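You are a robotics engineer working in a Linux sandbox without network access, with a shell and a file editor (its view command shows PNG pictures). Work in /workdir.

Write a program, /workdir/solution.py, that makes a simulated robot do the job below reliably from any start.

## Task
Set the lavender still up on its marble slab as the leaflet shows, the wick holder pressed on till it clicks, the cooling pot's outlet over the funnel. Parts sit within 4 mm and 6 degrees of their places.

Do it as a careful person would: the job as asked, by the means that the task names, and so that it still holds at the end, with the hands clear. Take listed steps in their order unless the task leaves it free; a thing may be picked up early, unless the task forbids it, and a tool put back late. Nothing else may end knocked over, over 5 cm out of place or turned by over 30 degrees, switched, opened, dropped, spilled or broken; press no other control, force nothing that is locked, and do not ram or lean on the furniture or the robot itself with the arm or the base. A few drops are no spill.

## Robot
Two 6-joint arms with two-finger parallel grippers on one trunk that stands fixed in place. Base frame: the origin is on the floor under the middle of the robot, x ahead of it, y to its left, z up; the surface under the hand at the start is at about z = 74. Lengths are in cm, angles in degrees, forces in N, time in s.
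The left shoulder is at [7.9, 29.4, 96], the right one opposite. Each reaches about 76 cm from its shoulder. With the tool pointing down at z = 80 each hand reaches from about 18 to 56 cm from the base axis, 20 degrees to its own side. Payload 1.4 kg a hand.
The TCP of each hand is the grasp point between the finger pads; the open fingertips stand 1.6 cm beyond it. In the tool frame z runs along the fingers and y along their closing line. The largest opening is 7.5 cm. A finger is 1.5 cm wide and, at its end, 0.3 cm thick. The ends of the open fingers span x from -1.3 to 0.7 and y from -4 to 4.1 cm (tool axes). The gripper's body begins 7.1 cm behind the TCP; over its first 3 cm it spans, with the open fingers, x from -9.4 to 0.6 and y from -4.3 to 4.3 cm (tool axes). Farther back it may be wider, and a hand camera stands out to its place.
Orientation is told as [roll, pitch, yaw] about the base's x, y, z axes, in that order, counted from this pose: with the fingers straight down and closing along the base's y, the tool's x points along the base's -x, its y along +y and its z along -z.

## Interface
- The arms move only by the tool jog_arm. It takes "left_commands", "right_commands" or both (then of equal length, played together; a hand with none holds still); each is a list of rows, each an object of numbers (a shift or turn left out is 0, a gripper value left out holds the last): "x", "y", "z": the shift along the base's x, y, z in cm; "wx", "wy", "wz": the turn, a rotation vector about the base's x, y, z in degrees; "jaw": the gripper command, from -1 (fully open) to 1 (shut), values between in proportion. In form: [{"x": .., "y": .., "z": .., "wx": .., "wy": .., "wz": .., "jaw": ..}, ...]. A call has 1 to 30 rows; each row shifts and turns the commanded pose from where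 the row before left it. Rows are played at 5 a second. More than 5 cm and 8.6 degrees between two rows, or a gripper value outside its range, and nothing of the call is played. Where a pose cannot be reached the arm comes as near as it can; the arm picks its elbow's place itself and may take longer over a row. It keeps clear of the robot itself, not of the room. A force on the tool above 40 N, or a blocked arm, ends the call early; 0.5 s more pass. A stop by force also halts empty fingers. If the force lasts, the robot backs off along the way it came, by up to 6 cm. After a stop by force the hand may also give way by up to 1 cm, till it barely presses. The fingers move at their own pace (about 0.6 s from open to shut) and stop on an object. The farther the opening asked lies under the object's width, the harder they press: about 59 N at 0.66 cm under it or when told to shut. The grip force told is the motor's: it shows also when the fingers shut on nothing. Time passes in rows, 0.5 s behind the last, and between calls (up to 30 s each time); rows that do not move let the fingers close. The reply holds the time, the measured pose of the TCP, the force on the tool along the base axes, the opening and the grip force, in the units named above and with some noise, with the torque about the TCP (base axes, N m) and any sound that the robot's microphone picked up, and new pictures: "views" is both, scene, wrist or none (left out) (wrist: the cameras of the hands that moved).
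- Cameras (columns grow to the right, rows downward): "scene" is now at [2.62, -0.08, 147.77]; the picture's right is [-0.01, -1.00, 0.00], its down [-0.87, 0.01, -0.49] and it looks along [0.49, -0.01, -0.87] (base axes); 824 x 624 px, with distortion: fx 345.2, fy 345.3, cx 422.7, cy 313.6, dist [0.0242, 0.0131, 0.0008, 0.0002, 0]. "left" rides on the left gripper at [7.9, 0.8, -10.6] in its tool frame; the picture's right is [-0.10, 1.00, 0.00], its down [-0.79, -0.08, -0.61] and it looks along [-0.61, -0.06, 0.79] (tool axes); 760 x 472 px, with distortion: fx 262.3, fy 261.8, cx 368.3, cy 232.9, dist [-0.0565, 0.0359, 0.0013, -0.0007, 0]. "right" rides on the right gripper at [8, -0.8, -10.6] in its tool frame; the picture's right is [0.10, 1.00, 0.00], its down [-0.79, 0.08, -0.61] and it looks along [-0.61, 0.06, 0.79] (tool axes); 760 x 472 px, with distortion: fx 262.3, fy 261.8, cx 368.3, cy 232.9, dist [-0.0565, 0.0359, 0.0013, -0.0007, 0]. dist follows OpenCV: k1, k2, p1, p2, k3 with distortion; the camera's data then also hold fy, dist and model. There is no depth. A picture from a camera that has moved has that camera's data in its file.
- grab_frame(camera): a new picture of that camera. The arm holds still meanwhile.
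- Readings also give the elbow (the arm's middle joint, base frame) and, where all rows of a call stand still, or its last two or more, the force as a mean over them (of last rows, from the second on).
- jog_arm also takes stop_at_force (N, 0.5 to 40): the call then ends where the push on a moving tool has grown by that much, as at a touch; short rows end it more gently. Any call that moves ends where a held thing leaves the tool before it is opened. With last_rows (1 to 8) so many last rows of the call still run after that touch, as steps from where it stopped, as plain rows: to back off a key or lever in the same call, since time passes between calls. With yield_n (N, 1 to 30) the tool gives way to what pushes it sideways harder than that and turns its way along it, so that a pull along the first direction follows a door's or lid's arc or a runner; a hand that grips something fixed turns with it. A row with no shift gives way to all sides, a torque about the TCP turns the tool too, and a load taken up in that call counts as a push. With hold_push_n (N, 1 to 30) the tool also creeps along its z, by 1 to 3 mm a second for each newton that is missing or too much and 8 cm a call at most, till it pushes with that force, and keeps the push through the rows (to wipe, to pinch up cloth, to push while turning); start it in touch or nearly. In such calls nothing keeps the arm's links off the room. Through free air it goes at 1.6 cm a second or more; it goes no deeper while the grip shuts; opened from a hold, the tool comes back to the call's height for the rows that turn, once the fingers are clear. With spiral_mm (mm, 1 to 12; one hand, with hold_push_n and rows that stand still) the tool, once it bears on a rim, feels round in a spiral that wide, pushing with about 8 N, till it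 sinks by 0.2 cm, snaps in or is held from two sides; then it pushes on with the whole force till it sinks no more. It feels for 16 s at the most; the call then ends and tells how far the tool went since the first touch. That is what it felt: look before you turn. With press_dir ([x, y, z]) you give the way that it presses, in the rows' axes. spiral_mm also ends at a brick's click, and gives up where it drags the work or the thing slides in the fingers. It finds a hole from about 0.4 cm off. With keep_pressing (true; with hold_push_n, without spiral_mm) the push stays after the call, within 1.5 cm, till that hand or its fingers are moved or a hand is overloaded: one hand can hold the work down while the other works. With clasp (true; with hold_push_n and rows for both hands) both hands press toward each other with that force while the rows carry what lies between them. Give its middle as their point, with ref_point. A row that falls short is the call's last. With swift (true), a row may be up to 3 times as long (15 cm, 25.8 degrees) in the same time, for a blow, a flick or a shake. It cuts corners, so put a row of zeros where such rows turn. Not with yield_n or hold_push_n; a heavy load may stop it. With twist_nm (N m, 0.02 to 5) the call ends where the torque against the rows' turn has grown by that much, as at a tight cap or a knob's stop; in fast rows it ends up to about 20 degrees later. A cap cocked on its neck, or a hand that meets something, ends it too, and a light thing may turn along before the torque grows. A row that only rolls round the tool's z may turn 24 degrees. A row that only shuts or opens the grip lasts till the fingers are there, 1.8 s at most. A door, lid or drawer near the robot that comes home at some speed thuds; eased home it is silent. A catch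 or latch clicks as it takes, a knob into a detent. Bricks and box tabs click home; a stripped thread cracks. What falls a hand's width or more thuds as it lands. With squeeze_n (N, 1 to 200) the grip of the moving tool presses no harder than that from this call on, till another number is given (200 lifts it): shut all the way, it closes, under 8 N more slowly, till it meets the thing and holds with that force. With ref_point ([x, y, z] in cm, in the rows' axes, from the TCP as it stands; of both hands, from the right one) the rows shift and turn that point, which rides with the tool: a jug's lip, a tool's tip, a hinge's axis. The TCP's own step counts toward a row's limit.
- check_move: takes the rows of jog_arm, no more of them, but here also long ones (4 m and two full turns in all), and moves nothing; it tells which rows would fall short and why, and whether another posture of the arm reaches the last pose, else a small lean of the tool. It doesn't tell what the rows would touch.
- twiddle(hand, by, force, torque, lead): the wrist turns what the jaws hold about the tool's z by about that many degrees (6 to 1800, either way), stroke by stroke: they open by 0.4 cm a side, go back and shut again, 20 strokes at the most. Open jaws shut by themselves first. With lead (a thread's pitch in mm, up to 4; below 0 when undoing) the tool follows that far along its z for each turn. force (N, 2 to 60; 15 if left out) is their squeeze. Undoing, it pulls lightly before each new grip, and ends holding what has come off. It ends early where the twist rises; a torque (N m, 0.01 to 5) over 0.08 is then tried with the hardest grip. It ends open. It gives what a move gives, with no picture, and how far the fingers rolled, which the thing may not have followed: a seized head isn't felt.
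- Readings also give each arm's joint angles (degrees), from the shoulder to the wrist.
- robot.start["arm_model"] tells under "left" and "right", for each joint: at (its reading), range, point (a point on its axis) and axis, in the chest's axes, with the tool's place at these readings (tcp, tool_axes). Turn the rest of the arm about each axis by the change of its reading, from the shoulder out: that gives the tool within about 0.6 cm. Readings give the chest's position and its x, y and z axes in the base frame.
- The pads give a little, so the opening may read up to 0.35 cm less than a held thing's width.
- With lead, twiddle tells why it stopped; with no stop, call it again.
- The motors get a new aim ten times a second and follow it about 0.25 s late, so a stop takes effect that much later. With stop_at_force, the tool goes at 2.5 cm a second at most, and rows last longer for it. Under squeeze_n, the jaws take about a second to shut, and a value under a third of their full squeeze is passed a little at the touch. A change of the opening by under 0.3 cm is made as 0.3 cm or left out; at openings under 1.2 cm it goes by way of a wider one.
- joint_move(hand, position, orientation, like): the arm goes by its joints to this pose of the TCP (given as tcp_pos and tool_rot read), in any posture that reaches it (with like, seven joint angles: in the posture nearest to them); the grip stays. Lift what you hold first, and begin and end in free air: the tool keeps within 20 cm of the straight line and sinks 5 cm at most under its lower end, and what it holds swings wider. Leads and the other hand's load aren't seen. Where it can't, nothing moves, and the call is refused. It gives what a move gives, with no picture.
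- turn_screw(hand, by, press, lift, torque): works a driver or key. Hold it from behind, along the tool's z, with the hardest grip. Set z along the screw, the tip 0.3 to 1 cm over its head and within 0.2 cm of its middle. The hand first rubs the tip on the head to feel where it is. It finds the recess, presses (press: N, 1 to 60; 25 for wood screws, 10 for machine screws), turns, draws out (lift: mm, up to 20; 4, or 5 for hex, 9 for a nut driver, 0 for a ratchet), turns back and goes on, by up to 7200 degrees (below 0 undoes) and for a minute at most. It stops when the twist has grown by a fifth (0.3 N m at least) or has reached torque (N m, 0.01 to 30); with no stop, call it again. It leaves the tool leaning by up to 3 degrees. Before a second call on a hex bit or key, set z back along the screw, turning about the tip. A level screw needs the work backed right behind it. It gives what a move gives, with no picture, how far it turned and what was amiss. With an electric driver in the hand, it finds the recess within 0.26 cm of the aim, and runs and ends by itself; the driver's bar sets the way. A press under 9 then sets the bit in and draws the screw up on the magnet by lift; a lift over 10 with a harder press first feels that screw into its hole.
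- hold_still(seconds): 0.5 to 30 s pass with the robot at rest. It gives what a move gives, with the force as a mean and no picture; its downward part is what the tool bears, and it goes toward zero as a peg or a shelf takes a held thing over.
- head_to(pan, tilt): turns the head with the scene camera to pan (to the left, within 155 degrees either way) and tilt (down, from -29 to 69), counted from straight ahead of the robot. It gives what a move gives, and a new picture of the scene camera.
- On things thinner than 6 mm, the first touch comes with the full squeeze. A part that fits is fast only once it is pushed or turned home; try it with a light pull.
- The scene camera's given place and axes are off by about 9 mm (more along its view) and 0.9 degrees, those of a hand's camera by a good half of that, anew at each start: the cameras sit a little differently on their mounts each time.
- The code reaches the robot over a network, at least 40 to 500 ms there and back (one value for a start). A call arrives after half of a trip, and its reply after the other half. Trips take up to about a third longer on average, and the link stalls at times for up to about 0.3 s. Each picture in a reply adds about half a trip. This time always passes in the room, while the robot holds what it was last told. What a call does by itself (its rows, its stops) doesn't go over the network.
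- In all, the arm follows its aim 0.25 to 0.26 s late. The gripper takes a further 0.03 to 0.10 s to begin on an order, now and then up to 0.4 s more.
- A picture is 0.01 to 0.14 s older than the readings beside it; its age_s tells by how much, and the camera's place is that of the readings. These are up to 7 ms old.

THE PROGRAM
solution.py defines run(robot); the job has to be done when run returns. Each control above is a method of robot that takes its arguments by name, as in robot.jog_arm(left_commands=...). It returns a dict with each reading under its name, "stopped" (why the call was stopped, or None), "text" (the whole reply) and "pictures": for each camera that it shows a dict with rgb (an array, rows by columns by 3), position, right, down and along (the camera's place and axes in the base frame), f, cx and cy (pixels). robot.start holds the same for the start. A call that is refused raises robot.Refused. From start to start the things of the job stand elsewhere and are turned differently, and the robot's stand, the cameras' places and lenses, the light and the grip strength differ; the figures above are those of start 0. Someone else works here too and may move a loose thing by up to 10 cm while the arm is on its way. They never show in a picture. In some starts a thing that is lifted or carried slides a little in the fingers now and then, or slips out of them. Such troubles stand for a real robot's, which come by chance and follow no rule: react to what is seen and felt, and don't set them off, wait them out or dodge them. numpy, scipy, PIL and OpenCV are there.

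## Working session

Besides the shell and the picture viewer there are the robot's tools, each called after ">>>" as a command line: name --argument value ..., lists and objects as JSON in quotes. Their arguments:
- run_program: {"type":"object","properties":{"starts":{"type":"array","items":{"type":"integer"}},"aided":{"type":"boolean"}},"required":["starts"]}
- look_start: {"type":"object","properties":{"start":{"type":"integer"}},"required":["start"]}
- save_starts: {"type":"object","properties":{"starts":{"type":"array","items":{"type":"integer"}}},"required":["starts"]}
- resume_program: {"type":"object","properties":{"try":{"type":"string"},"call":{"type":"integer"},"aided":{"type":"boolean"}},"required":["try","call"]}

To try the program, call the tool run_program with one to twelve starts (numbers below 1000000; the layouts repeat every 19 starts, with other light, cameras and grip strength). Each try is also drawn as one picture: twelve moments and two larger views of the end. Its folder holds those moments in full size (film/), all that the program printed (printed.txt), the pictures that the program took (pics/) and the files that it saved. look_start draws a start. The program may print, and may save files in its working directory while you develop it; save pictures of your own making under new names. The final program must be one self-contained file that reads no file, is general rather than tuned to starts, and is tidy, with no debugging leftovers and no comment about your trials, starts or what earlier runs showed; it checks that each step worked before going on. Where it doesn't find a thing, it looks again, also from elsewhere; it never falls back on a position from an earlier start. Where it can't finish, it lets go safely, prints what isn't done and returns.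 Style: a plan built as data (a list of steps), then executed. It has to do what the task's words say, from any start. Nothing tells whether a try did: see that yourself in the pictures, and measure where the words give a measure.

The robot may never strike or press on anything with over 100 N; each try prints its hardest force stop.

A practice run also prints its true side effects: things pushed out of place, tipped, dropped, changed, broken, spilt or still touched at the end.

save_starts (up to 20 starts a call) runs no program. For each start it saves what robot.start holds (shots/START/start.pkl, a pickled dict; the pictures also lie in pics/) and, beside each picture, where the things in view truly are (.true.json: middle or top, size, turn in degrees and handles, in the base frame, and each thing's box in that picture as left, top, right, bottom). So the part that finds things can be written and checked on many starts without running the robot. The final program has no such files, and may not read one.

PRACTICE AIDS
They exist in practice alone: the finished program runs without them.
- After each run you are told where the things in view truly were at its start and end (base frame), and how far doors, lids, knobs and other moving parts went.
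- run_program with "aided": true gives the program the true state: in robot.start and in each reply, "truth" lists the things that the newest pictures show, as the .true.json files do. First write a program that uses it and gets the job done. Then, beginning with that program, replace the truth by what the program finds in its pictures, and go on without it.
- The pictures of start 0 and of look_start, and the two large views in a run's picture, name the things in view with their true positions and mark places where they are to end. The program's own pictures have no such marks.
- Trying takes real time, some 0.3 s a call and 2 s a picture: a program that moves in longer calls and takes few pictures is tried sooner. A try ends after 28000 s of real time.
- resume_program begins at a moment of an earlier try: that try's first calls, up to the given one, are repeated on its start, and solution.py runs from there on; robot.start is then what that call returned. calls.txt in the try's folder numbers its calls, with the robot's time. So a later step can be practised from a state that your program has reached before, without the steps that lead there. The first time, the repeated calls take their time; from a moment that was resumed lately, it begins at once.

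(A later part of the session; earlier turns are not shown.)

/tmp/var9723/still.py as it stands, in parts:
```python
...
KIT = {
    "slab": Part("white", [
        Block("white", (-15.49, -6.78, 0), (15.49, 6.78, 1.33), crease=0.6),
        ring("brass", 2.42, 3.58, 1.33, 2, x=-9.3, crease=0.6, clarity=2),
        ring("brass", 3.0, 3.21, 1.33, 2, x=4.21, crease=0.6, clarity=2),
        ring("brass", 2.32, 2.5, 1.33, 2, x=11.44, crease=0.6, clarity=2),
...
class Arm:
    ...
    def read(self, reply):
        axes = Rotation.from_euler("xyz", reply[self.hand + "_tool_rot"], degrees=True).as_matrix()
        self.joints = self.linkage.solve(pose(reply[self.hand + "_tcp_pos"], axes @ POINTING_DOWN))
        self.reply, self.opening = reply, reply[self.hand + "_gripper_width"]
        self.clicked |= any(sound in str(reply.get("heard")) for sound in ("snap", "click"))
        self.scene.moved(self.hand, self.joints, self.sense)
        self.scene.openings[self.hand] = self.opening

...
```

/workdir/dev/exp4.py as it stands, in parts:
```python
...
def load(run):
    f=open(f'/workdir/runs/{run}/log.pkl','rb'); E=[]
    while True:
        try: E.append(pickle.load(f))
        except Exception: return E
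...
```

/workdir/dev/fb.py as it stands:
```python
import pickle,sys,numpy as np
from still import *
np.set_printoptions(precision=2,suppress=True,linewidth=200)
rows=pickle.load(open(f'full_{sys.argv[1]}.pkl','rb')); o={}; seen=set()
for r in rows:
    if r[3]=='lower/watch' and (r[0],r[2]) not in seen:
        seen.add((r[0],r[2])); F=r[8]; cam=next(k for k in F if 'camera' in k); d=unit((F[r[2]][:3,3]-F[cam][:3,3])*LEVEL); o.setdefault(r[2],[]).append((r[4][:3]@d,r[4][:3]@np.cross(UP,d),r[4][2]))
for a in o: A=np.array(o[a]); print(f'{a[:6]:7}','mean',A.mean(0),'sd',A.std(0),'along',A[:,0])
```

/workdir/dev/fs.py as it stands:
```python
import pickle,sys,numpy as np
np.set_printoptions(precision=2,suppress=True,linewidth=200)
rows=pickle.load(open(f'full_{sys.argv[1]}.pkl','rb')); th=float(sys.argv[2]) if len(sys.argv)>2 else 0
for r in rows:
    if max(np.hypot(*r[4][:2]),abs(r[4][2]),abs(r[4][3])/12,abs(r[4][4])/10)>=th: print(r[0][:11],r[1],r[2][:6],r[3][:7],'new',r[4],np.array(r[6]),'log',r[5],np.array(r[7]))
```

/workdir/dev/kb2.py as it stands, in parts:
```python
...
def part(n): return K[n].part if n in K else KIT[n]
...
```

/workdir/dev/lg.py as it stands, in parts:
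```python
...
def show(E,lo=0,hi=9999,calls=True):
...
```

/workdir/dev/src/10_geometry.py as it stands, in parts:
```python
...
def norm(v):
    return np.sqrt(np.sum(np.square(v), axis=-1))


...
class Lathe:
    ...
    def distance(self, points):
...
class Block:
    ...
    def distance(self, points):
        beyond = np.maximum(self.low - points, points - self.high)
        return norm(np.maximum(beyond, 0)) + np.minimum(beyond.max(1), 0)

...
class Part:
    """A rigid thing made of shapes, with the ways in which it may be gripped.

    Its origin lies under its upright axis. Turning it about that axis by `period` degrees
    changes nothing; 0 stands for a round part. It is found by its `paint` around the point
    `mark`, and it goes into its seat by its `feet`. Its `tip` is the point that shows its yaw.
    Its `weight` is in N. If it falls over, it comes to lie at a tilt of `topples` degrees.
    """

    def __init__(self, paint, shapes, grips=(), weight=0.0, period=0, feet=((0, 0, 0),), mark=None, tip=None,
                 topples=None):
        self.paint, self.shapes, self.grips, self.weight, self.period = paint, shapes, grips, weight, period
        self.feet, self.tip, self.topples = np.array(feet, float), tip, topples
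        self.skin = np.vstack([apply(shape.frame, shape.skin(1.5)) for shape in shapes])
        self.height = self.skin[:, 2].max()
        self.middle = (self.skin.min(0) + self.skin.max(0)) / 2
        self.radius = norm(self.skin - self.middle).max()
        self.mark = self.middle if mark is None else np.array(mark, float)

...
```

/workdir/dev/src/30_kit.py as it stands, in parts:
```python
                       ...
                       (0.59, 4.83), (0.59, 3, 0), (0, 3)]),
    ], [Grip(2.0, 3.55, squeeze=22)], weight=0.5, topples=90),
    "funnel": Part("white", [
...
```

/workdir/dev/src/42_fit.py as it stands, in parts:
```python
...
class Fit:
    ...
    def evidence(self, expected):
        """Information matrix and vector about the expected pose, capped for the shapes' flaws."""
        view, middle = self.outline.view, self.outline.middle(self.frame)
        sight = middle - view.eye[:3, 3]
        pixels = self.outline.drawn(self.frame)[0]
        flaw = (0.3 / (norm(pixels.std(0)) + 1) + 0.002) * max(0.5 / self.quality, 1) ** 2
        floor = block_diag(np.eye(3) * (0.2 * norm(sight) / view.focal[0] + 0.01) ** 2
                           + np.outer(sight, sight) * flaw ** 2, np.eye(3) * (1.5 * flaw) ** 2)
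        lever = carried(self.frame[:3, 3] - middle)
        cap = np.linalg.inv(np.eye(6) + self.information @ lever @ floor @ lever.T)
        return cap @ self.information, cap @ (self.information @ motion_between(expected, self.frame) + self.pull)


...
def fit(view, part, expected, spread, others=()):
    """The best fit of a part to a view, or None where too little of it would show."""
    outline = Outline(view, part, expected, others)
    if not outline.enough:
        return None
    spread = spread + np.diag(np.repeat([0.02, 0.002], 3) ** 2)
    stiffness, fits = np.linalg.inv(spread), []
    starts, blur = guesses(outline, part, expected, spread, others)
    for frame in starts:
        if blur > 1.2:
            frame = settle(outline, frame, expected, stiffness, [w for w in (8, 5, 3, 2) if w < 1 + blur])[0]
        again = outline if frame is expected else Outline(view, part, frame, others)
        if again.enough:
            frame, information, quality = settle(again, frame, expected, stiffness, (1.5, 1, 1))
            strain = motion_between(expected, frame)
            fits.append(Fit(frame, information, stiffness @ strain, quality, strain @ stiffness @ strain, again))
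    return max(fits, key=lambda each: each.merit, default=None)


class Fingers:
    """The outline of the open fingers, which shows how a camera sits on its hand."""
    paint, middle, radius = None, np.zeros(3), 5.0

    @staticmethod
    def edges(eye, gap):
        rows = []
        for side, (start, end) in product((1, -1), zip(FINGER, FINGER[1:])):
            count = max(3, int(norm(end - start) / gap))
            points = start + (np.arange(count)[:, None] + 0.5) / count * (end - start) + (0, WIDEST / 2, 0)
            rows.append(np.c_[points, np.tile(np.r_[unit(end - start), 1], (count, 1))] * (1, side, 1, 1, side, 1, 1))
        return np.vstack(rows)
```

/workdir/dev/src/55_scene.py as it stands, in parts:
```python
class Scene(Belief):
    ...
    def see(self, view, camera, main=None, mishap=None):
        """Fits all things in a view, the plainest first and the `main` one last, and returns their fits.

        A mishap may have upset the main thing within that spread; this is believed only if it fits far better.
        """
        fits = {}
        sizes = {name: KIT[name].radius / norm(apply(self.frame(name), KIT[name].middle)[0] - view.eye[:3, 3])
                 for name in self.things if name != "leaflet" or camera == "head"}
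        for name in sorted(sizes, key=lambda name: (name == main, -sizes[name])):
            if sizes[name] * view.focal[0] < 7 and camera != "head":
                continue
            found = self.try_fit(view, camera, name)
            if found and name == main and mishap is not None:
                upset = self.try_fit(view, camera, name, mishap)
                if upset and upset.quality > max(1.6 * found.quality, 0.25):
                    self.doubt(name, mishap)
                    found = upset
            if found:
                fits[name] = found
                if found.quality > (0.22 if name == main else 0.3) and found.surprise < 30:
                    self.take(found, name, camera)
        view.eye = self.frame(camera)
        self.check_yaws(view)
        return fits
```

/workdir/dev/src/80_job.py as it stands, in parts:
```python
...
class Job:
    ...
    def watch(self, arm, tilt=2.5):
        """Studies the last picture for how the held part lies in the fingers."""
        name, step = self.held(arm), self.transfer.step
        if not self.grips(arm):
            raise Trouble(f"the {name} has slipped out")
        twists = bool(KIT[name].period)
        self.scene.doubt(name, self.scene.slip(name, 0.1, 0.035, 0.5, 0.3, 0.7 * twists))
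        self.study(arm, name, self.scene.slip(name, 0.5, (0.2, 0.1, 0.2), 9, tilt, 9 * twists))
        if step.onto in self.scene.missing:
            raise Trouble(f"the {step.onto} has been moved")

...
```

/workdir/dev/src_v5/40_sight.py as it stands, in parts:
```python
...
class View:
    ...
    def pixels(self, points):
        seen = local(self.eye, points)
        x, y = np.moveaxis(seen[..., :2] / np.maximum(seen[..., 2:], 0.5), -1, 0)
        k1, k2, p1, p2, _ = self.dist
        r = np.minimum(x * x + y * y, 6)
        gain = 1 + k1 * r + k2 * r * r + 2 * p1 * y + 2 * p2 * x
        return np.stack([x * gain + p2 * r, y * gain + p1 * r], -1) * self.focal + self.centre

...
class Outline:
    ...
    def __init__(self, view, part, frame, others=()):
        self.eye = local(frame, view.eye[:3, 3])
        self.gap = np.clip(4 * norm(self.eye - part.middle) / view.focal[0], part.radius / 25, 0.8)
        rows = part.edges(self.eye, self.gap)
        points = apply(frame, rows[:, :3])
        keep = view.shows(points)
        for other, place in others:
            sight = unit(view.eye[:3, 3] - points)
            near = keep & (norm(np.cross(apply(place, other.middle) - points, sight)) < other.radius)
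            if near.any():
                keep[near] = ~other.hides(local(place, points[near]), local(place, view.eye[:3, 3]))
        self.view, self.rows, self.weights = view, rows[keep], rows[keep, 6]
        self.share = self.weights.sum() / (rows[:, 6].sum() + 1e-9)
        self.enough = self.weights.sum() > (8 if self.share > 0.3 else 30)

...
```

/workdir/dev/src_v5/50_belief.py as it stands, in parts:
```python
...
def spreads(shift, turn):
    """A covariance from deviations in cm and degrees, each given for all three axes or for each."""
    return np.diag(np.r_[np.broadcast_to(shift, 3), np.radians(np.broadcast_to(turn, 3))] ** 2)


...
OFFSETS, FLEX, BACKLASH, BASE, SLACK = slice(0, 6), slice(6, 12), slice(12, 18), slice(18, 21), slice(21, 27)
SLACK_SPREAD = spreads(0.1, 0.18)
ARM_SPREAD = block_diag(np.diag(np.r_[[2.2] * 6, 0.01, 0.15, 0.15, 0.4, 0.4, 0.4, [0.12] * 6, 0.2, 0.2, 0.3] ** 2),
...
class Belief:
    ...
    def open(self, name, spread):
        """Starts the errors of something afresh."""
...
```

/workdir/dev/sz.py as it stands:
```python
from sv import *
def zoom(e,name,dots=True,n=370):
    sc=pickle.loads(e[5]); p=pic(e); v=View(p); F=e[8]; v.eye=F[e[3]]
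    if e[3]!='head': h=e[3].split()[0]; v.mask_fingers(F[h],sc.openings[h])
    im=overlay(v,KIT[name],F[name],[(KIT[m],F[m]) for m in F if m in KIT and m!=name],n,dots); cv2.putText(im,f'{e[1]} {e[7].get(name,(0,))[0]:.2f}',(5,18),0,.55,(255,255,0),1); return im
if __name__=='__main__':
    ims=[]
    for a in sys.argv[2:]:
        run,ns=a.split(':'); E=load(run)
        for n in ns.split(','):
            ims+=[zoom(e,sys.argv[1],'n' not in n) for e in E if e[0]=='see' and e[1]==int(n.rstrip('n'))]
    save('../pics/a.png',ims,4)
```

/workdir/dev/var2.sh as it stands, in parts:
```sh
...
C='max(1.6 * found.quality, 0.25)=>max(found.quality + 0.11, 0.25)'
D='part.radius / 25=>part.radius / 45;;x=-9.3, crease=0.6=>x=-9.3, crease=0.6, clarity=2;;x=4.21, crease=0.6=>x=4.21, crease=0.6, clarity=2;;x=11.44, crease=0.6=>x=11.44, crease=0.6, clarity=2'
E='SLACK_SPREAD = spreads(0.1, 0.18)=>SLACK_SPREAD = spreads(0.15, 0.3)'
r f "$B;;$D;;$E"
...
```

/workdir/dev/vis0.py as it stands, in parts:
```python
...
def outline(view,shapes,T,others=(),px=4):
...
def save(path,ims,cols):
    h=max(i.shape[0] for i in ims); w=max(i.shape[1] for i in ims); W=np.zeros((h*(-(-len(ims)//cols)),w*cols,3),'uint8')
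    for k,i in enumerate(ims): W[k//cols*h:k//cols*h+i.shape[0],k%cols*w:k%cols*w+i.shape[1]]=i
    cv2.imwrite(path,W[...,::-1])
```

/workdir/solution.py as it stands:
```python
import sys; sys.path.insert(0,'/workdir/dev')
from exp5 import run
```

View /workdir/pics/a.png

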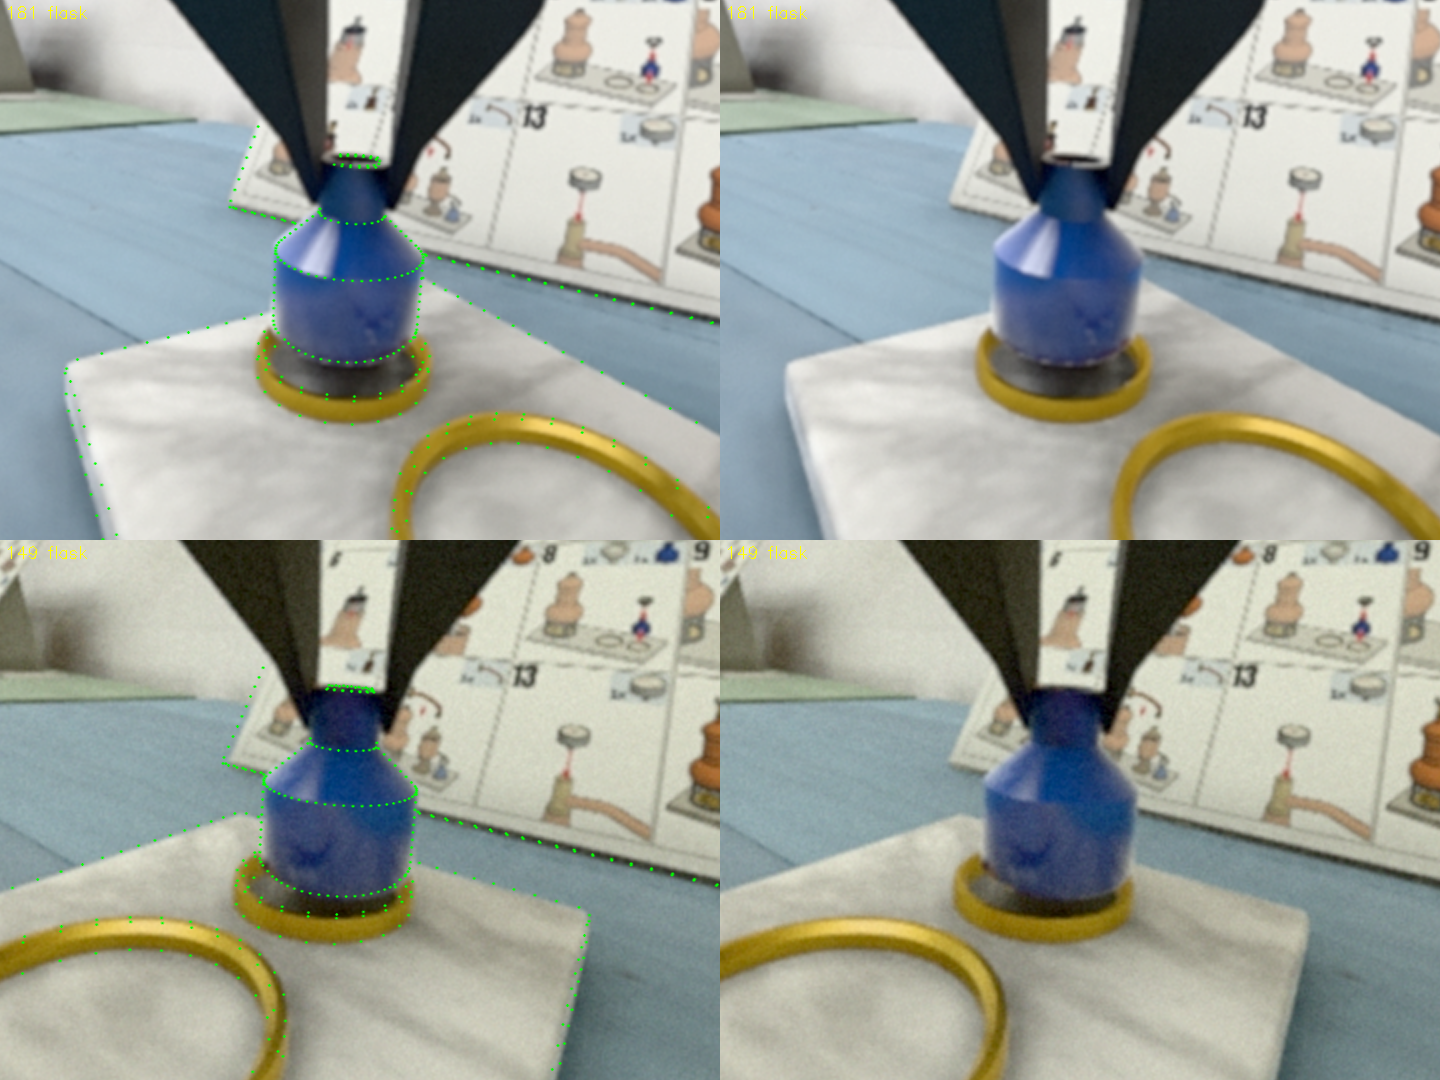

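```bash
cd /workdir/dev && export OMP_NUM_THREADS=1 OPENBLAS_NUM_THREADS=1; cat > ed.py <<'E'
def sub(p,*pairs):
    p='/workdir/dev/src/'+p; s=open(p).read()
    for a,b in pairs:
        assert s.count(a)==1,(p,a,s.count(a)); s=s.replace(a,b)
    open(p,'w').write(s)
E
python - <<'E'
from ed import sub
sub('42_fit.py',('''    """The best fit of a part to a view, or None where too little of it would show."""''','''    """The best fit of a part to a view, or None where too little of it would show.

    The spread is widened, so that the fit says what the picture shows rather than what was expected.
    """'''),
('spread = spread + np.diag(np.repeat([0.02, 0.002], 3) ** 2)','spread = 2.5 * spread + np.diag(np.repeat([0.06, 0.004], 3) ** 2)'),
('max(0.5 / self.quality, 1) ** 2','max(0.5 / self.quality, 1) ** 2 * self.outline.part.gloss'),
('paint, middle, radius = None, np.zeros(3), 5.0','paint, middle, radius, gloss = None, np.zeros(3), 5.0, 1.0'))
sub('40_sight.py',('part.radius / 25','part.radius / 45'),('self.view, self.rows, self.weights = view, rows[keep], rows[keep, 6]','self.view, self.part, self.rows, self.weights = view, part, rows[keep], rows[keep, 6]'))
sub('30_kit.py',*[(f'x={x}, crease=0.6',f'x={x}, crease=0.6, clarity=2') for x in('-9.3','4.21','11.44')],
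('squeeze=22)], weight=0.5, topples=90','squeeze=22)], weight=0.5, topples=90, gloss=3'))
sub('50_belief.py',('spreads(0.1, 0.18)','spreads(0.15, 0.3)'))
sub('10_geometry.py',('''                 topples=None):''','''                 topples=None, gloss=1.0):'''),
('self.feet, self.tip, self.topples = np.array(feet, float), tip, topples','self.feet, self.tip, self.topples, self.gloss = np.array(feet, float), tip, topples, gloss'),
('''`topples` degrees.
''','''`topples` degrees.
    The more `gloss` it has, the less its size in a picture tells about its distance.
'''))
E
./build.sh; cat > var3.sh <<'E'
r(){ echo "== $1"; VAR="$2" python full.py $1; python fb.py $1 | grep -E "flask|wick|coil|funnel|boiler|dome"; }
r i ""
r j "flaw = (0.3 / (norm(pixels.std(0)) + 1) + 0.002)=>flaw = (0.55 / (norm(pixels.std(0)) + 1) + 0.002);;gloss=3=>gloss=2"
E
bash var3.sh > var3.log 2>&1; cat var3.log
```

```text
Still running in the background as job /tmp/bash_jobs.1000/e5f46936bd15 (pid 9985).
```

```bash
cd /workdir/dev && cat var3.log; python fs.py j 0.19 | grep -v "019_start[25] .*funnel" | cut -c1-150
```

```text
== i
lower/watch   new n 115 xy rms 0.108 med 0.075 p90 0.139 >.25  3 | z med 0.036 p90 0.112 >.25  0 | yaw>3  2 tilt>2.5  0 q [0.54 0.54]
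seat          new n 113 xy rms 0.114 med 0.079 p90 0.160 >.25  5 | z med 0.043 p90 0.102 >.25  1 | yaw>3  1 tilt>2.5  1 q [0.56 0.52]
place/sight   new n 103 xy rms 0.095 med 0.063 p90 0.137 >.25  1 | z med 0.044 p90 0.074 >.25  1 | yaw>3  1 tilt>2.5  1 q [0.55 0.53]
bur 0.10 wic 0.10 tri 0.05 boi 0.11 col 0.07 sie 0.07 dom 0.08 fla 0.16 fun 0.06 ped 0.07 pot 0.09 coi 0.17 pip 0.20 the 0.09
wick h  mean [-0.04  0.    0.05] sd [0.08 0.04 0.05] along [-0.08  0.01 -0.16 -0.01  0.01 -0.08 -0.07  0.15 -0.11 -0.1 ]
boiler  mean [-0.09  0.    0.09] sd [0.05 0.04 0.04] along [-0.13 -0.09 -0.07 -0.11  0.03 -0.13 -0.08 -0.09]
dome    mean [-0.03  0.02  0.03] sd [0.06 0.03 0.05] along [-0.05 -0.06 -0.11  0.07 -0.08 -0.06  0.02  0.05]
flask   mean [ 0.02 -0.04  0.01] sd [0.14 0.07 0.07] along [-0.12 -0.09  0.02  0.16 -0.05  0.26  0.12 -0.14]
funnel  mean [-0.01  0.    0.02] sd [0.04 0.05 0.02] along [-0.02 -0.08  0.05 -0.03  0.    0.01  0.02  0.01]
coil    mean [-0.01 -0.07  0.04] sd [0.15 0.06 0.05] along [-0.02 -0.12 -0.12  0.31 -0.09  0.01]
== j
lower/watch   new n 115 xy rms 0.113 med 0.078 p90 0.149 >.25  3 | z med 0.040 p90 0.117 >.25  1 | yaw>3  1 tilt>2.5  0 q [0.54 0.54]
seat          new n 113 xy rms 0.119 med 0.082 p90 0.177 >.25  4 | z med 0.042 p90 0.108 >.25  0 | yaw>3  1 tilt>2.5  3 q [0.56 0.52]
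place/sight   new n 103 xy rms 0.098 med 0.062 p90 0.142 >.25  2 | z med 0.047 p90 0.075 >.25  1 | yaw>3  1 tilt>2.5  1 q [0.56 0.53]
bur 0.11 wic 0.10 tri 0.06 boi 0.11 col 0.06 sie 0.08 dom 0.09 fla 0.18 fun 0.09 ped 0.08 pot 0.07 coi 0.18 pip 0.20 the 0.10
wick h  mean [-0.04  0.    0.04] sd [0.09 0.04 0.04] along [-0.05  0.01 -0.01 -0.15  0.04 -0.06 -0.06  0.16 -0.12 -0.12]
boiler  mean [-0.08  0.    0.09] sd [0.05 0.04 0.04] along [-0.12 -0.11 -0.1  -0.05  0.03 -0.11 -0.08 -0.1 ]
dome    mean [-0.04  0.02  0.04] sd [0.07 0.03 0.05] along [-0.06 -0.09  0.08 -0.15 -0.08 -0.04  0.02  0.03]
flask   mean [ 0.04 -0.04  0.  ] sd [0.15 0.06 0.08] along [-0.11 -0.08  0.2   0.02 -0.05  0.33  0.13 -0.14]
funnel  mean [-0.02  0.    0.02] sd [0.06 0.05 0.02] along [-0.12 -0.08  0.03  0.07 -0.09  0.01  0.03 -0.  ]
coil    mean [ 0.01 -0.07  0.04] sd [0.16 0.05 0.04] along [-0.   -0.13  0.35 -0.12 -0.07  0.01]
027_start40 224 pot carry/w new [ 0.03 -0.04  0.09  2.35 -0.87] [0.63 0.67] log [-0.08 -0.07  0.12 -0.73  0.11] [0.64 0.65]
027_start40 225 pot lower/w new [ 0.03 -0.03  0.    2.47  0.03] [0.6  0.65] log [-0.08 -0.04  0.03 -0.64 -0.3 ] [0.62 0.62]
027_start42 89 boiler carry/w new [-0.11  0.03  0.24  0.    0.42] [0.49 0.57] log [-0.09  0.    0.18  0.    0.44] [0.49 0.57]
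027_start42 285 coil carry/w new [-0.08 -0.2   0.08 -0.   -0.47] [0.47 0.62] log [ 0.27 -0.16  0.04  0.   -0.55] [0.46 0.6 ]
027_start42 327 thermo carry/w new [-0.07 -0.21  0.02 -0.   -0.78] [0.84 0.59] log [-0.09 -0.26  0.02  0.   -0.85] [0.67 0.55]
019_start3 51 wick h seat new [ 0.01 -0.01 -0.   -0.   -2.57] [0.41 0.59] log [ 0.03 -0.03 -0.04 -0.   -2.54] [0.35 0.58]
019_start3 148 flask carry/w new [ 0.31  0.02 -0.06  0.   -0.66] [0.34 0.49] log [ 0.34  0.07 -0.05  0.   -0.72] [0.32 0.32]
019_start3 149 flask lower/w new [ 0.21  0.04 -0.13  0.   -0.39] [0.38 0.43] log [ 0.25  0.09 -0.13  0.   -0.47] [0.34 0.29]
019_start3 154 flask seat new [ 0.27  0.12 -0.11 -0.   -0.02] [0.4 0.4] log [ 0.3   0.14 -0.15 -0.   -0.48] [0.33 0.31]
019_start3 209 coil carry/w new [ 0.27  0.13  0.01  0.   -0.35] [0.59 0.61] log [ 0.26  0.23  0.04 -0.   -0.22] [0.58 0.56]
019_start3 210 coil lower/w new [ 0.31  0.19  0.01  0.   -0.76] [0.46 0.66] log [ 0.29  0.29  0.03 -0.   -0.62] [0.46 0.66]
019_start3 216 coil seat new [ 0.18  0.23  0.02  0.   -0.27] [0.76 0.53] log [ 0.18  0.35  0.01  0.   -0.64] [ nan 0.52]
019_start10 53 wick h seat new [-0.16  0.11  0.04  0.    0.43] [0.39 0.64] log [-0.2   0.14  0.05 -0.    0.51] [0.36 0.6 ]
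019_start10 256 pipe seat new [ 0.23  0.04 -0.06  1.72 -0.58] [0.47 0.56] log [ 0.32  0.05 -0.06  2.44 -0.5 ] [0.44 0.55]
019_start10 259 pipe lower/w new [ 1.18 -0.04 -0.24  9.01  0.04] [0.39 0.63] log [ 1.32 -0.03 -0.14 10.11 -0.15] [0.27 0.63]
019_start10 264 pipe seat new [ 1.07 -0.04 -0.2   8.29  0.76] [0.37 0.49] log [ 1.32 -0.   -0.18 10.17  0.61] [0.25 0.5 ]
019_start10 267 pipe place/s new [  1.04  -0.3    1.64   9.74 -18.96] [0.16 0.52] log [  1.14  -0.29   1.64  10.26 -18.97] [0.13 0.52]
027_start48 42 burner seat new [ 0.09 -0.17 -0.06 -0.    0.59] [0.58 0.4 ] log [ 0.05 -0.55 -0.39 -0.    0.21] [0.59 0.28]
027_start48 45 burner place/s new [ 0.2  -0.22 -0.25 -0.   -2.28] [0.41 0.43] log [ 0.19 -0.4  -0.35  0.   -2.46] [0.36 0.31]
027_start48 87 wick h attempt new [-1.01  1.15  0.68  0.   -6.91] [0.19 0.32] log [-0.53  0.45  1.04  0.   -6.92] [0.14 0.16]
027_start44 77 wick h attempt new [-0.35  0.31  0.2  -0.   -0.14] [0.39 0.47] log [-0.21  0.23  0.14  0.   -0.09] [0.37 0.46]
019_start5 30 burner carry/w new [ 0.21  0.11 -0.05 -0.   -0.77] [0.58 0.44] log [ 0.29  0.1  -0.06  0.   -0.78] [0.55 0.44]
019_start5 180 flask carry/w new [ 0.37  0.09 -0.12  0.    0.33] [0.43 0.48] log [ 0.22  0.   -0.04  0.    0.41] [0.35 0.41]
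019_start5 181 flask lower/w new [ 0.35  0.05 -0.04  0.    0.31] [0.34 0.48] log [ 0.19 -0.08 -0.02 -0.    0.25] [0.31 0.47]
019_start5 184 flask seat new [ 0.36  0.06 -0.12  0.    0.65] [0.41 0.43] log [ 0.16 -0.07 -0.09 -0.    0.15] [0.28 0.42]
013_start1 48 wick h lower/w new [-0.09  0.07  0.05  0.   -1.93] [0.64 0.63] log [-0.11  0.09  0.05  0.   -2.58] [0.6  0.59]
013_start1 60 wick h place/s new [ 0.   -0.01 -0.04  0.   -1.92] [0.51 0.65] log [ 0.   -0.   -0.04 -0.   -1.98] [0.51 0.65]
013_start1 137 flask carry/w new [-0.15 -0.13  0.26 -0.   -0.45] [0.58 0.62] log [-0.14 -0.12  0.26 -0.   -0.52] [0.56 0.58]
013_start1 139 flask seat new [-0.15 -0.09  0.21  0.    0.3 ] [0.55 0.59] log [-0.09 -0.05  0.12  0.    0.34] [0.54 0.59]
013_start1 152 funnel seat new [  0.07   0.1    0.22  -0.   -11.47] [0.24 0.58] log [ 0.   -0.09 -0.12  0.    1.31] [0.5  0.47]
```

```bash
cd /workdir/dev && export OMP_NUM_THREADS=1 OPENBLAS_NUM_THREADS=1; python fs.py i 0.19 | grep -E " (pot|pipe|trivet) " | cut -c1-150; python - <<'E'
from ed import sub
sub('80_job.py',('0.7 * twists','2 * twists'))
sub('55_scene.py',('upset.quality > max(1.6 * found.quality, 0.25)','upset.quality > max((1.2 if KIT[name].period else 1.6) * found.quality, 0.25)'))
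E
./build.sh; python full.py k; python fs.py k 0.17 | grep -E " (pot|pipe|trivet) " | cut -c1-150
```

```text
027_start40 224 pot carry/w new [ 0.01 -0.05  0.1   2.33 -0.57] [0.62 0.67] log [-0.08 -0.07  0.12 -0.73  0.11] [0.64 0.65]
027_start40 225 pot lower/w new [ 0.02 -0.03  0.02  2.45 -0.12] [0.6  0.63] log [-0.08 -0.04  0.03 -0.64 -0.3 ] [0.62 0.62]
019_start10 256 pipe seat new [ 0.25  0.05 -0.06  1.76 -0.55] [0.46 0.56] log [ 0.32  0.05 -0.06  2.44 -0.5 ] [0.44 0.55]
019_start10 259 pipe lower/w new [ 1.22 -0.03 -0.24  9.24  0.08] [0.37 0.63] log [ 1.32 -0.03 -0.14 10.11 -0.15] [0.27 0.63]
019_start10 264 pipe seat new [ 1.09 -0.03 -0.21  8.25  0.81] [0.36 0.49] log [ 1.32 -0.   -0.18 10.17  0.61] [0.25 0.5 ]
019_start10 267 pipe place/s new [  1.05  -0.28   1.64   9.8  -18.96] [0.13 0.52] log [  1.14  -0.29   1.64  10.26 -18.97] [0.13 0.52]
019_start3 194 pot carry/w new [-0.02 -0.12  0.05 -3.43  0.16] [0.41 0.45] log [ 0.01 -0.17  0.02 -4.31 -1.28] [0.38 0.43]
019_start3 195 pot lower/w new [-0.01 -0.19  0.09 -3.3  -0.14] [0.45 0.44] log [ 0.03 -0.17 -0.01 -4.15 -1.43] [0.38 0.43]
lower/watch   new n 115 xy rms 0.105 med 0.076 p90 0.138 >.25  3 | z med 0.035 p90 0.112 >.25  0 | yaw>3  0 tilt>2.5  0 q [0.54 0.54]
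seat          new n 113 xy rms 0.105 med 0.079 p90 0.157 >.25  3 | z med 0.043 p90 0.100 >.25  1 | yaw>3  0 tilt>2.5  1 q [0.56 0.52]
place/sight   new n 103 xy rms 0.096 med 0.061 p90 0.137 >.25  1 | z med 0.045 p90 0.075 >.25  1 | yaw>3  1 tilt>2.5  1 q [0.55 0.53]
bur 0.10 wic 0.10 tri 0.05 boi 0.11 col 0.06 sie 0.07 dom 0.07 fla 0.16 fun 0.07 ped 0.07 pot 0.06 coi 0.18 pip 0.18 the 0.09
027_start40 224 pot carry/w new [ 0.02 -0.05  0.1   2.29 -0.58] [0.62 0.67] log [-0.08 -0.07  0.12 -0.73  0.11] [0.64 0.65]
027_start40 225 pot lower/w new [ 0.02 -0.03  0.01  2.47 -0.11] [0.6  0.62] log [-0.08 -0.04  0.03 -0.64 -0.3 ] [0.62 0.62]
027_start42 275 pot seat new [-0.15  0.03  0.21  0.31 -0.75] [0.46 0.4 ] log [-0.27  0.04  0.05 -7.82 -0.29] [0.45 0.24]
019_start10 256 pipe seat new [ 0.23  0.05 -0.06  1.52 -0.46] [0.46 0.56] log [ 0.32  0.05 -0.06  2.44 -0.5 ] [0.44 0.55]
019_start10 259 pipe lower/w new [ 0.44 -0.01 -0.17  2.51  0.11] [0.46 0.63] log [ 1.32 -0.03 -0.14 10.11 -0.15] [0.27 0.63]
019_start10 264 pipe seat new [ 0.17  0.01 -0.08  0.47  0.47] [0.53 0.5 ] log [ 1.32 -0.   -0.18 10.17  0.61] [0.25 0.5 ]
019_start10 267 pipe place/s new [  0.81  -0.31   1.65   7.82 -18.98] [0.16 0.54] log [  1.14  -0.29   1.64  10.26 -18.97] [0.13 0.52]
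```

```bash
cd /workdir/dev && export OMP_NUM_THREADS=1 OPENBLAS_NUM_THREADS=1; cat > fz.py <<'E'
from sz import *
rows=pickle.load(open(f'full_{sys.argv[1]}.pkl','rb')); ims=[]
for a in sys.argv[3:]:
    run,ns=a.split(':'); E=load(run)
    for n in ns.split(','):
        e=list(next(e for e in E if e[0]=='see' and e[1]==int(n.rstrip('no'))))
        if 'o' not in n: e[8]=next(r[8] for r in rows if r[0]==run and r[1]==e[1])
        ims.append(zoom(e,sys.argv[2],'n' not in n))
save('../pics/a.png',ims,4)
E
python fs.py k | grep "start40 .* pot"|cut -c1-150; python fz.py k pot 027_start40:225,225o,225n,231 
```

```text
027_start40 224 pot carry/w new [ 0.02 -0.05  0.1   2.29 -0.58] [0.62 0.67] log [-0.08 -0.07  0.12 -0.73  0.11] [0.64 0.65]
027_start40 225 pot lower/w new [ 0.02 -0.03  0.01  2.47 -0.11] [0.6  0.62] log [-0.08 -0.04  0.03 -0.64 -0.3 ] [0.62 0.62]
027_start40 228 pot seat new [-0.02 -0.01  0.05  1.46 -0.1 ] [0.58 0.52] log [-0.13 -0.02  0.06 -1.19 -0.1 ] [0.62 0.49]
027_start40 231 pot place/s new [ 0.02 -0.01  0.07  0.6   0.03] [0.6 nan] log [-0.04 -0.02  0.07 -1.25  0.04] [0.61  nan]
```

View /workdir/pics/a.png

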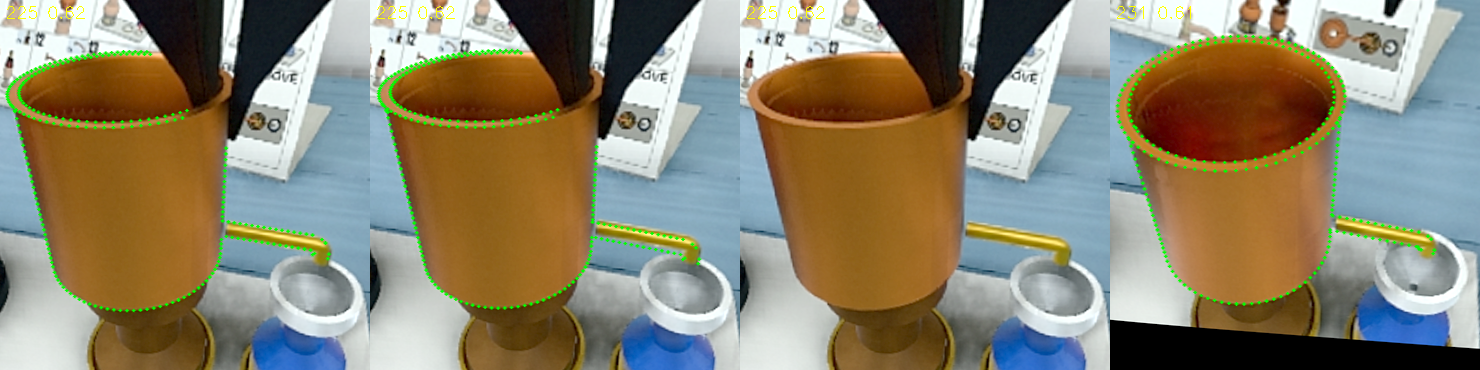

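```bash
cd /workdir/dev && export OMP_NUM_THREADS=1 OPENBLAS_NUM_THREADS=1; sed -i 's/^def mock_push(a,posture,force,point):.*/def mock_push(a,posture,forces,point): a.bear(-forces[-1],point); a.clicked|=max(forces)>10/' fake.py; time python fake.py 7 9 | cut -c1-700; printf "import sys\nsys.path.insert(0,'/workdir/dev')\nfrom logger import run\n" > ../solution.py
```

```text
7 bul15 wil15 trl15 bol25 col35 sil35 dol35 flr15 fur25 per15 por15 cor35 pir47 thr42 [The still is set up.] | sim 470 calls 250 pics 110 cpu 71 low (np.float64(-0.12), 39, 'pipe') ['pedestal:[-0.23 -0.11 -0.16]', 'pipe:[ 0.22 -0.22  0.12]']
9 bur35 wir35 trl42 bol47 col47 sir47 dol54 flr15 fur0 per25 por25 cor42 pir56(4) thr47 [The still is set up.] | sim 496 calls 259 pics 110 cpu 91 low (np.float64(-0.16), 0, 'wick holder') ['wick holder:[-0.22 -0.08 -0.1 ]', 'boiler:[-0.04  0.09 -0.33]', 'pedestal:[-0.16 -0.15 -0.18]', 'pot:[-0.26 -0.23 -0.4 ]', 'pipe:[-0.56 -0.21 -0.25]']
real	1m31.914s
user	2m33.643s
sys	0m1.403s
```

>>> run_program --starts '[44,45,46,47,49]' --aided true

```text
start 44: the program ran to its end; ended at 754 s after 312 calls; force stops 0; side effects: none; picture: runs/029_start44/film.png
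truly, at the start (base frame, cm): marble slab middle [46.1, -2.7, 75.0], turned 155.0 degrees; spirit burner middle [35.9, 47.7, 75.6], turned 55.0 degrees; iron trivet middle [30.7, 27.8, 76.9], turned 118.0 degrees; copper boiler middle [56.5, 20.7, 77.7], turned 83.0 degrees; copper column middle [70.8, 42.5, 76.8], turned 116.0 degrees; lavender sieve middle [43.2, 33.9, 77.0], turned -170.0 degrees; onion dome middle [53.4, 37.7, 77.3], turned -129.0 degrees; scent flask middle [35.8, -35.9, 76.5], turned 84.0 degrees; little funnel middle [72.3, -39.3, 75.4], turned -49.0 degrees; walnut pedestal middle [50.5, -49.0, 77.5], turned -71.0 degrees; cooling pot middle [37.4, -23.0, 77.7], turned 176.0 degrees; cooling coil middle [44.7, -35.7, 79.2], turned 121.0 degrees; swan neck pipe middle [63.5, -33.0, 79.4], turned -90.0 degrees; still thermometer middle [54.9, -19.2, 75.1], turned -51.0 degrees; wick holder middle [40.2, 24.3, 74.9], turned 144.0 degrees; pipe holder middle [61.0, -33.0, 77.2], turned -90.0 degrees
truly, at the end (base frame, cm): marble slab middle [46.1, -2.7, 75.0], turned 155.0 degrees; spirit burner middle [54.5, -6.8, 77.0], turned 45.0 degrees; iron trivet middle [54.4, -6.7, 78.3], turned 65.0 degrees; copper boiler middle [54.5, -6.7, 84.1], turned 57.0 degrees; copper column middle [54.6, -6.6, 89.4], turned 85.0 degrees; onion dome middle [54.5, -6.6, 94.6], turned -139.0 degrees; scent flask middle [35.8, 2.2, 77.9], turned 68.0 degrees; little funnel middle [35.8, 2.2, 80.6], turned -31.0 degrees; walnut pedestal middle [42.3, -0.9, 78.9], turned -21.0 degrees; cooling pot middle [40.5, 0.0, 85.5], turned 155.0 degrees; cooling coil middle [42.3, -0.9, 87.9], turned 121.0 degrees; swan neck pipe middle [48.5, -3.7, 96.7], turned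 155.0 degrees; still thermometer middle [54.6, -6.6, 101.5], turned -61.0 degrees; wick holder middle [54.5, -6.8, 78.8], turned 48.0 degrees
[312] The still is set up.
calls 312 sim 753.9 real 2390

start 45: the program ran to its end; ended at 680 s after 307 calls; force stops 0; side effects: none; picture: runs/029_start45/film.png
truly, at the start (base frame, cm): marble slab middle [39.2, -1.9, 75.0], turned -67.0 degrees; spirit burner middle [37.9, 40.7, 75.6], turned 140.0 degrees; iron trivet middle [35.1, 24.2, 76.9], turned 89.0 degrees; copper boiler middle [50.2, 30.0, 77.7], turned 162.0 degrees; copper column middle [57.3, 14.3, 76.8], turned 52.0 degrees; lavender sieve middle [63.2, 30.3, 77.0], turned 32.0 degrees; onion dome middle [28.9, 42.4, 77.3], turned -80.0 degrees; scent flask middle [28.1, -38.5, 76.5], turned -15.0 degrees; little funnel middle [54.9, -18.2, 75.4], turned 91.0 degrees; walnut pedestal middle [28.4, -24.6, 77.5], turned 7.0 degrees; cooling pot middle [42.2, -30.6, 77.7], turned 48.0 degrees; cooling coil middle [41.7, -49.4, 79.2], turned 103.0 degrees; swan neck pipe middle [57.5, -42.9, 79.4], turned -91.0 degrees; still thermometer middle [59.3, -5.4, 75.1], turned 76.0 degrees; wick holder middle [31.1, 34.1, 74.9], turned 93.0 degrees; pipe holder middle [55.0, -42.8, 77.2], turned -91.0 degrees
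truly, at the end (base frame, cm): marble slab middle [39.2, -1.9, 75.0], turned -67.0 degrees; iron trivet middle [35.4, 6.7, 78.3], turned 114.0 degrees; copper boiler middle [35.4, 6.6, 84.1], turned 120.0 degrees; copper column middle [35.5, 6.6, 89.4], turned 30.0 degrees; onion dome middle [35.5, 6.5, 94.6], turned 137.0 degrees; scent flask middle [43.6, -12.4, 77.9], turned 122.0 degrees; little funnel middle [43.6, -12.3, 80.6], turned 115.0 degrees; walnut pedestal middle [40.9, -5.7, 78.9], turned -46.0 degrees; cooling pot middle [41.6, -7.5, 85.5], turned -67.0 degrees; cooling coil middle [40.8, -5.6, 87.9], turned -179.0 degrees; swan neck pipe middle [53.1, -41.5, 76.8], turned -117.0 degrees; still thermometer middle [59.3, -5.4, 75.1], turned 76.0 degrees; pipe holder middle [55.0, -42.8, 77.2], turned -91.0 degrees
[254] Trouble with the pipe: stopped in row 8 (right hand): the held thing left the tool; the commanded pose is now the measured one.
[261] Trouble with the pipe: the pipe is not where it should be.
[268] Trouble with the pipe: the pipe is not where it should be.
[275] Trouble with the pipe: the pipe is not where it should be.
[282] Trouble with the pipe: the pipe is not where it should be.
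[289] Trouble with the pipe: the pipe is not where it should be.
[296] Trouble with the pipe: the pipe is not where it should be.
[303] Trouble with the pipe: the pipe is not where it should be.
[303] Stopped: the pipe does not get to its place.
[307] Not done: pipe onto dome, thermometer onto pipe.
calls 307 sim 679.9 real 2113

start 46: the program ran to its end; ended at 685 s after 280 calls; force stops 0; side effects: none; picture: runs/029_start46/film.png
truly, at the start (base frame, cm): marble slab middle [38.6, 2.5, 75.0], turned -96.0 degrees; spirit burner middle [63.1, 45.4, 75.6], turned -82.0 degrees; iron trivet middle [29.8, 28.6, 76.9], turned 19.0 degrees; copper boiler middle [44.5, 25.6, 77.7], turned -3.0 degrees; copper column middle [61.1, 36.9, 76.8], turned 89.0 degrees; lavender sieve middle [49.6, 49.3, 77.0], turned -43.0 degrees; onion dome middle [50.2, 37.0, 77.3], turned -95.0 degrees; scent flask middle [39.5, -19.3, 76.5], turned -72.0 degrees; little funnel middle [61.3, -37.9, 75.4], turned 107.0 degrees; walnut pedestal middle [53.7, 2.7, 77.5], turned -169.0 degrees; cooling pot middle [44.3, -30.1, 77.7], turned 90.0 degrees; cooling coil middle [30.5, -33.5, 79.2], turned -96.0 degrees; swan neck pipe middle [57.0, -19.3, 79.4], turned -86.0 degrees; still thermometer middle [71.9, -20.2, 75.1], turned -58.0 degrees; wick holder middle [57.0, 23.8, 74.9], turned -21.0 degrees; pipe holder middle [54.5, -19.4, 77.2], turned -86.0 degrees
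truly, at the end (base frame, cm): marble slab middle [38.6, 2.5, 75.0], turned -96.0 degrees; iron trivet middle [39.5, 11.8, 78.3], turned 84.0 degrees; copper boiler middle [39.6, 11.8, 84.1], turned -30.0 degrees; copper column middle [39.5, 11.7, 89.4], turned 17.0 degrees; onion dome middle [39.6, 11.7, 94.6], turned -157.0 degrees; scent flask middle [37.3, -8.9, 77.9], turned -93.0 degrees; little funnel middle [37.4, -8.9, 80.6], turned 75.0 degrees; walnut pedestal middle [38.1, -1.6, 78.9], turned -136.0 degrees; cooling pot middle [37.9, -3.5, 85.5], turned -97.0 degrees; cooling coil middle [38.1, -1.6, 87.9], turned 23.0 degrees; swan neck pipe middle [38.8, 5.0, 96.7], turned -96.0 degrees; still thermometer middle [39.4, 11.7, 101.5], turned -20.0 degrees
[280] The still is set up.
calls 280 sim 685.0 real 2214

start 47: the program ran to its end; ended at 757 s after 286 calls; force stops 0; side effects: none; picture: runs/029_start47/film.png
truly, at the start (base frame, cm): marble slab middle [46.0, -7.9, 75.0], turned -162.0 degrees; spirit burner middle [27.5, 14.7, 75.6], turned -65.0 degrees; iron trivet middle [42.1, 40.2, 76.9], turned 176.0 degrees; copper boiler middle [56.1, 16.8, 77.7], turned -1.0 degrees; copper column middle [35.0, 28.8, 76.8], turned -4.0 degrees; lavender sieve middle [44.9, 16.4, 77.0], turned 95.0 degrees; onion dome middle [65.9, 32.5, 77.3], turned -171.0 degrees; scent flask middle [41.4, -32.6, 76.5], turned 14.0 degrees; little funnel middle [31.8, -33.4, 75.4], turned -158.0 degrees; walnut pedestal middle [31.2, -24.8, 77.5], turned -4.0 degrees; cooling pot middle [38.0, -46.0, 77.7], turned -7.0 degrees; cooling coil middle [66.0, -34.4, 79.2], turned -52.0 degrees; swan neck pipe middle [55.4, -36.1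, 79.4], turned -90.0 degrees; still thermometer middle [51.6, -54.2, 75.1], turned -154.0 degrees; wick holder middle [34.9, 10.4, 74.9], turned -30.0 degrees; pipe holder middle [52.9, -36.1, 77.2], turned -90.0 degrees
truly, at the end (base frame, cm): marble slab middle [46.0, -7.9, 75.0], turned -162.0 degrees; spirit burner middle [54.9, -5.0, 77.0], turned -102.0 degrees; iron trivet middle [54.8, -4.9, 78.3], turned -161.0 degrees; copper boiler middle [54.8, -5.0, 84.1], turned -19.0 degrees; copper column middle [54.8, -5.0, 89.4], turned -102.0 degrees; onion dome middle [54.7, -5.0, 94.6], turned 152.0 degrees; scent flask middle [35.1, -11.4, 77.9], turned 108.0 degrees; little funnel middle [35.1, -11.4, 80.6], turned 163.0 degrees; walnut pedestal middle [41.9, -9.2, 78.9], turned -54.0 degrees; cooling pot middle [40.1, -9.8, 85.5], turned -161.0 degrees; cooling coil middle [41.9, -9.2, 87.9], turned 1.0 degrees; swan neck pipe middle [48.2, -7.1, 96.7], turned -162.0 degrees; still thermometer middle [54.6, -4.9, 101.5], turned -101.0 degrees; wick holder middle [54.9, -5.0, 78.7], turned -55.0 degrees; pipe holder middle [52.9, -36.1, 77.2], turned -90.0 degrees
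[286] The still is set up.
calls 286 sim 756.2 real 2391

start 49: the program ran to its end; ended at 812 s after 334 calls; force stops 0; side effects: none; picture: runs/029_start49/film.png
truly, at the start (base frame, cm): marble slab middle [43.3, -5.6, 75.0], turned -153.0 degrees; spirit burner middle [32.7, 40.2, 75.6], turned -168.0 degrees; iron trivet middle [35.7, 20.6, 76.9], turned 104.0 degrees; copper boiler middle [56.5, 16.2, 77.7], turned -95.0 degrees; copper column middle [33.6, 30.2, 76.8], turned -180.0 degrees; lavender sieve middle [54.0, 41.8, 77.0], turned -129.0 degrees; onion dome middle [64.8, 37.9, 77.3], turned -109.0 degrees; scent flask middle [45.3, -23.2, 76.5], turned -17.0 degrees; little funnel middle [46.5, -49.3, 75.4], turned -87.0 degrees; walnut pedestal middle [31.3, -46.5, 77.5], turned 103.0 degrees; cooling pot middle [44.5, -33.6, 77.7], turned -91.0 degrees; cooling coil middle [67.8, -43.0, 79.2], turned -179.0 degrees; swan neck pipe middle [58.2, -37.3, 79.4], turned -86.0 degrees; still thermometer middle [35.3, -30.0, 75.1], turned -38.0 degrees; wick holder middle [58.8, 29.1, 74.9], turned -154.0 degrees; pipe holder middle [55.7, -37.5, 77.2], turned -86.0 degrees
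truly, at the end (base frame, cm): marble slab middle [43.3, -5.6, 75.0], turned -153.0 degrees; spirit burner middle [51.6, -1.4, 77.0], turned -161.0 degrees; iron trivet middle [51.4, -1.4, 78.3], turned 27.0 degrees; copper boiler middle [51.4, -1.3, 84.1], turned -112.0 degrees; copper column middle [51.4, -1.3, 89.4], turned 71.0 degrees; onion dome middle [51.4, -1.2, 94.6], turned -152.0 degrees; scent flask middle [33.3, -10.8, 77.9], turned -74.0 degrees; little funnel middle [33.3, -10.9, 80.6], turned 29.0 degrees; walnut pedestal middle [39.5, -7.5, 78.9], turned -12.0 degrees; cooling pot middle [37.7, -8.4, 85.5], turned -153.0 degrees; cooling coil middle [39.6, -7.5, 87.9], turned -92.0 degrees; swan neck pipe middle [45.5, -4.3, 96.7], turned -152.0 degrees; still thermometer middle [34.0, -28.9, 75.0], turned -83.0 degrees; pipe holder middle [55.5, -37.0, 77.2], turned -91.0 degrees
[195] Trouble with the pedestal: stopped in row 6 (right hand): the held thing left the tool; the commanded pose is now the measured one.
[281] Trouble with the thermometer: the thermometer is not where it should be.
[288] Trouble with the thermometer: the thermometer is not where it should be.
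[295] Trouble with the thermometer: the thermometer is not where it should be.
[302] Trouble with the thermometer: the thermometer is not where it should be.
[309] Trouble with the thermometer: the thermometer is not where it should be.
[316] Trouble with the thermometer: the thermometer is not where it should be.
[323] Trouble with the thermometer: the thermometer is not where it should be.
[330] Trouble with the thermometer: the thermometer stands elsewhere than it seemed.
[330] Stopped: the thermometer does not get to its place.
[334] Not done: thermometer onto pipe.
calls 334 sim 812.0 real 2315
```

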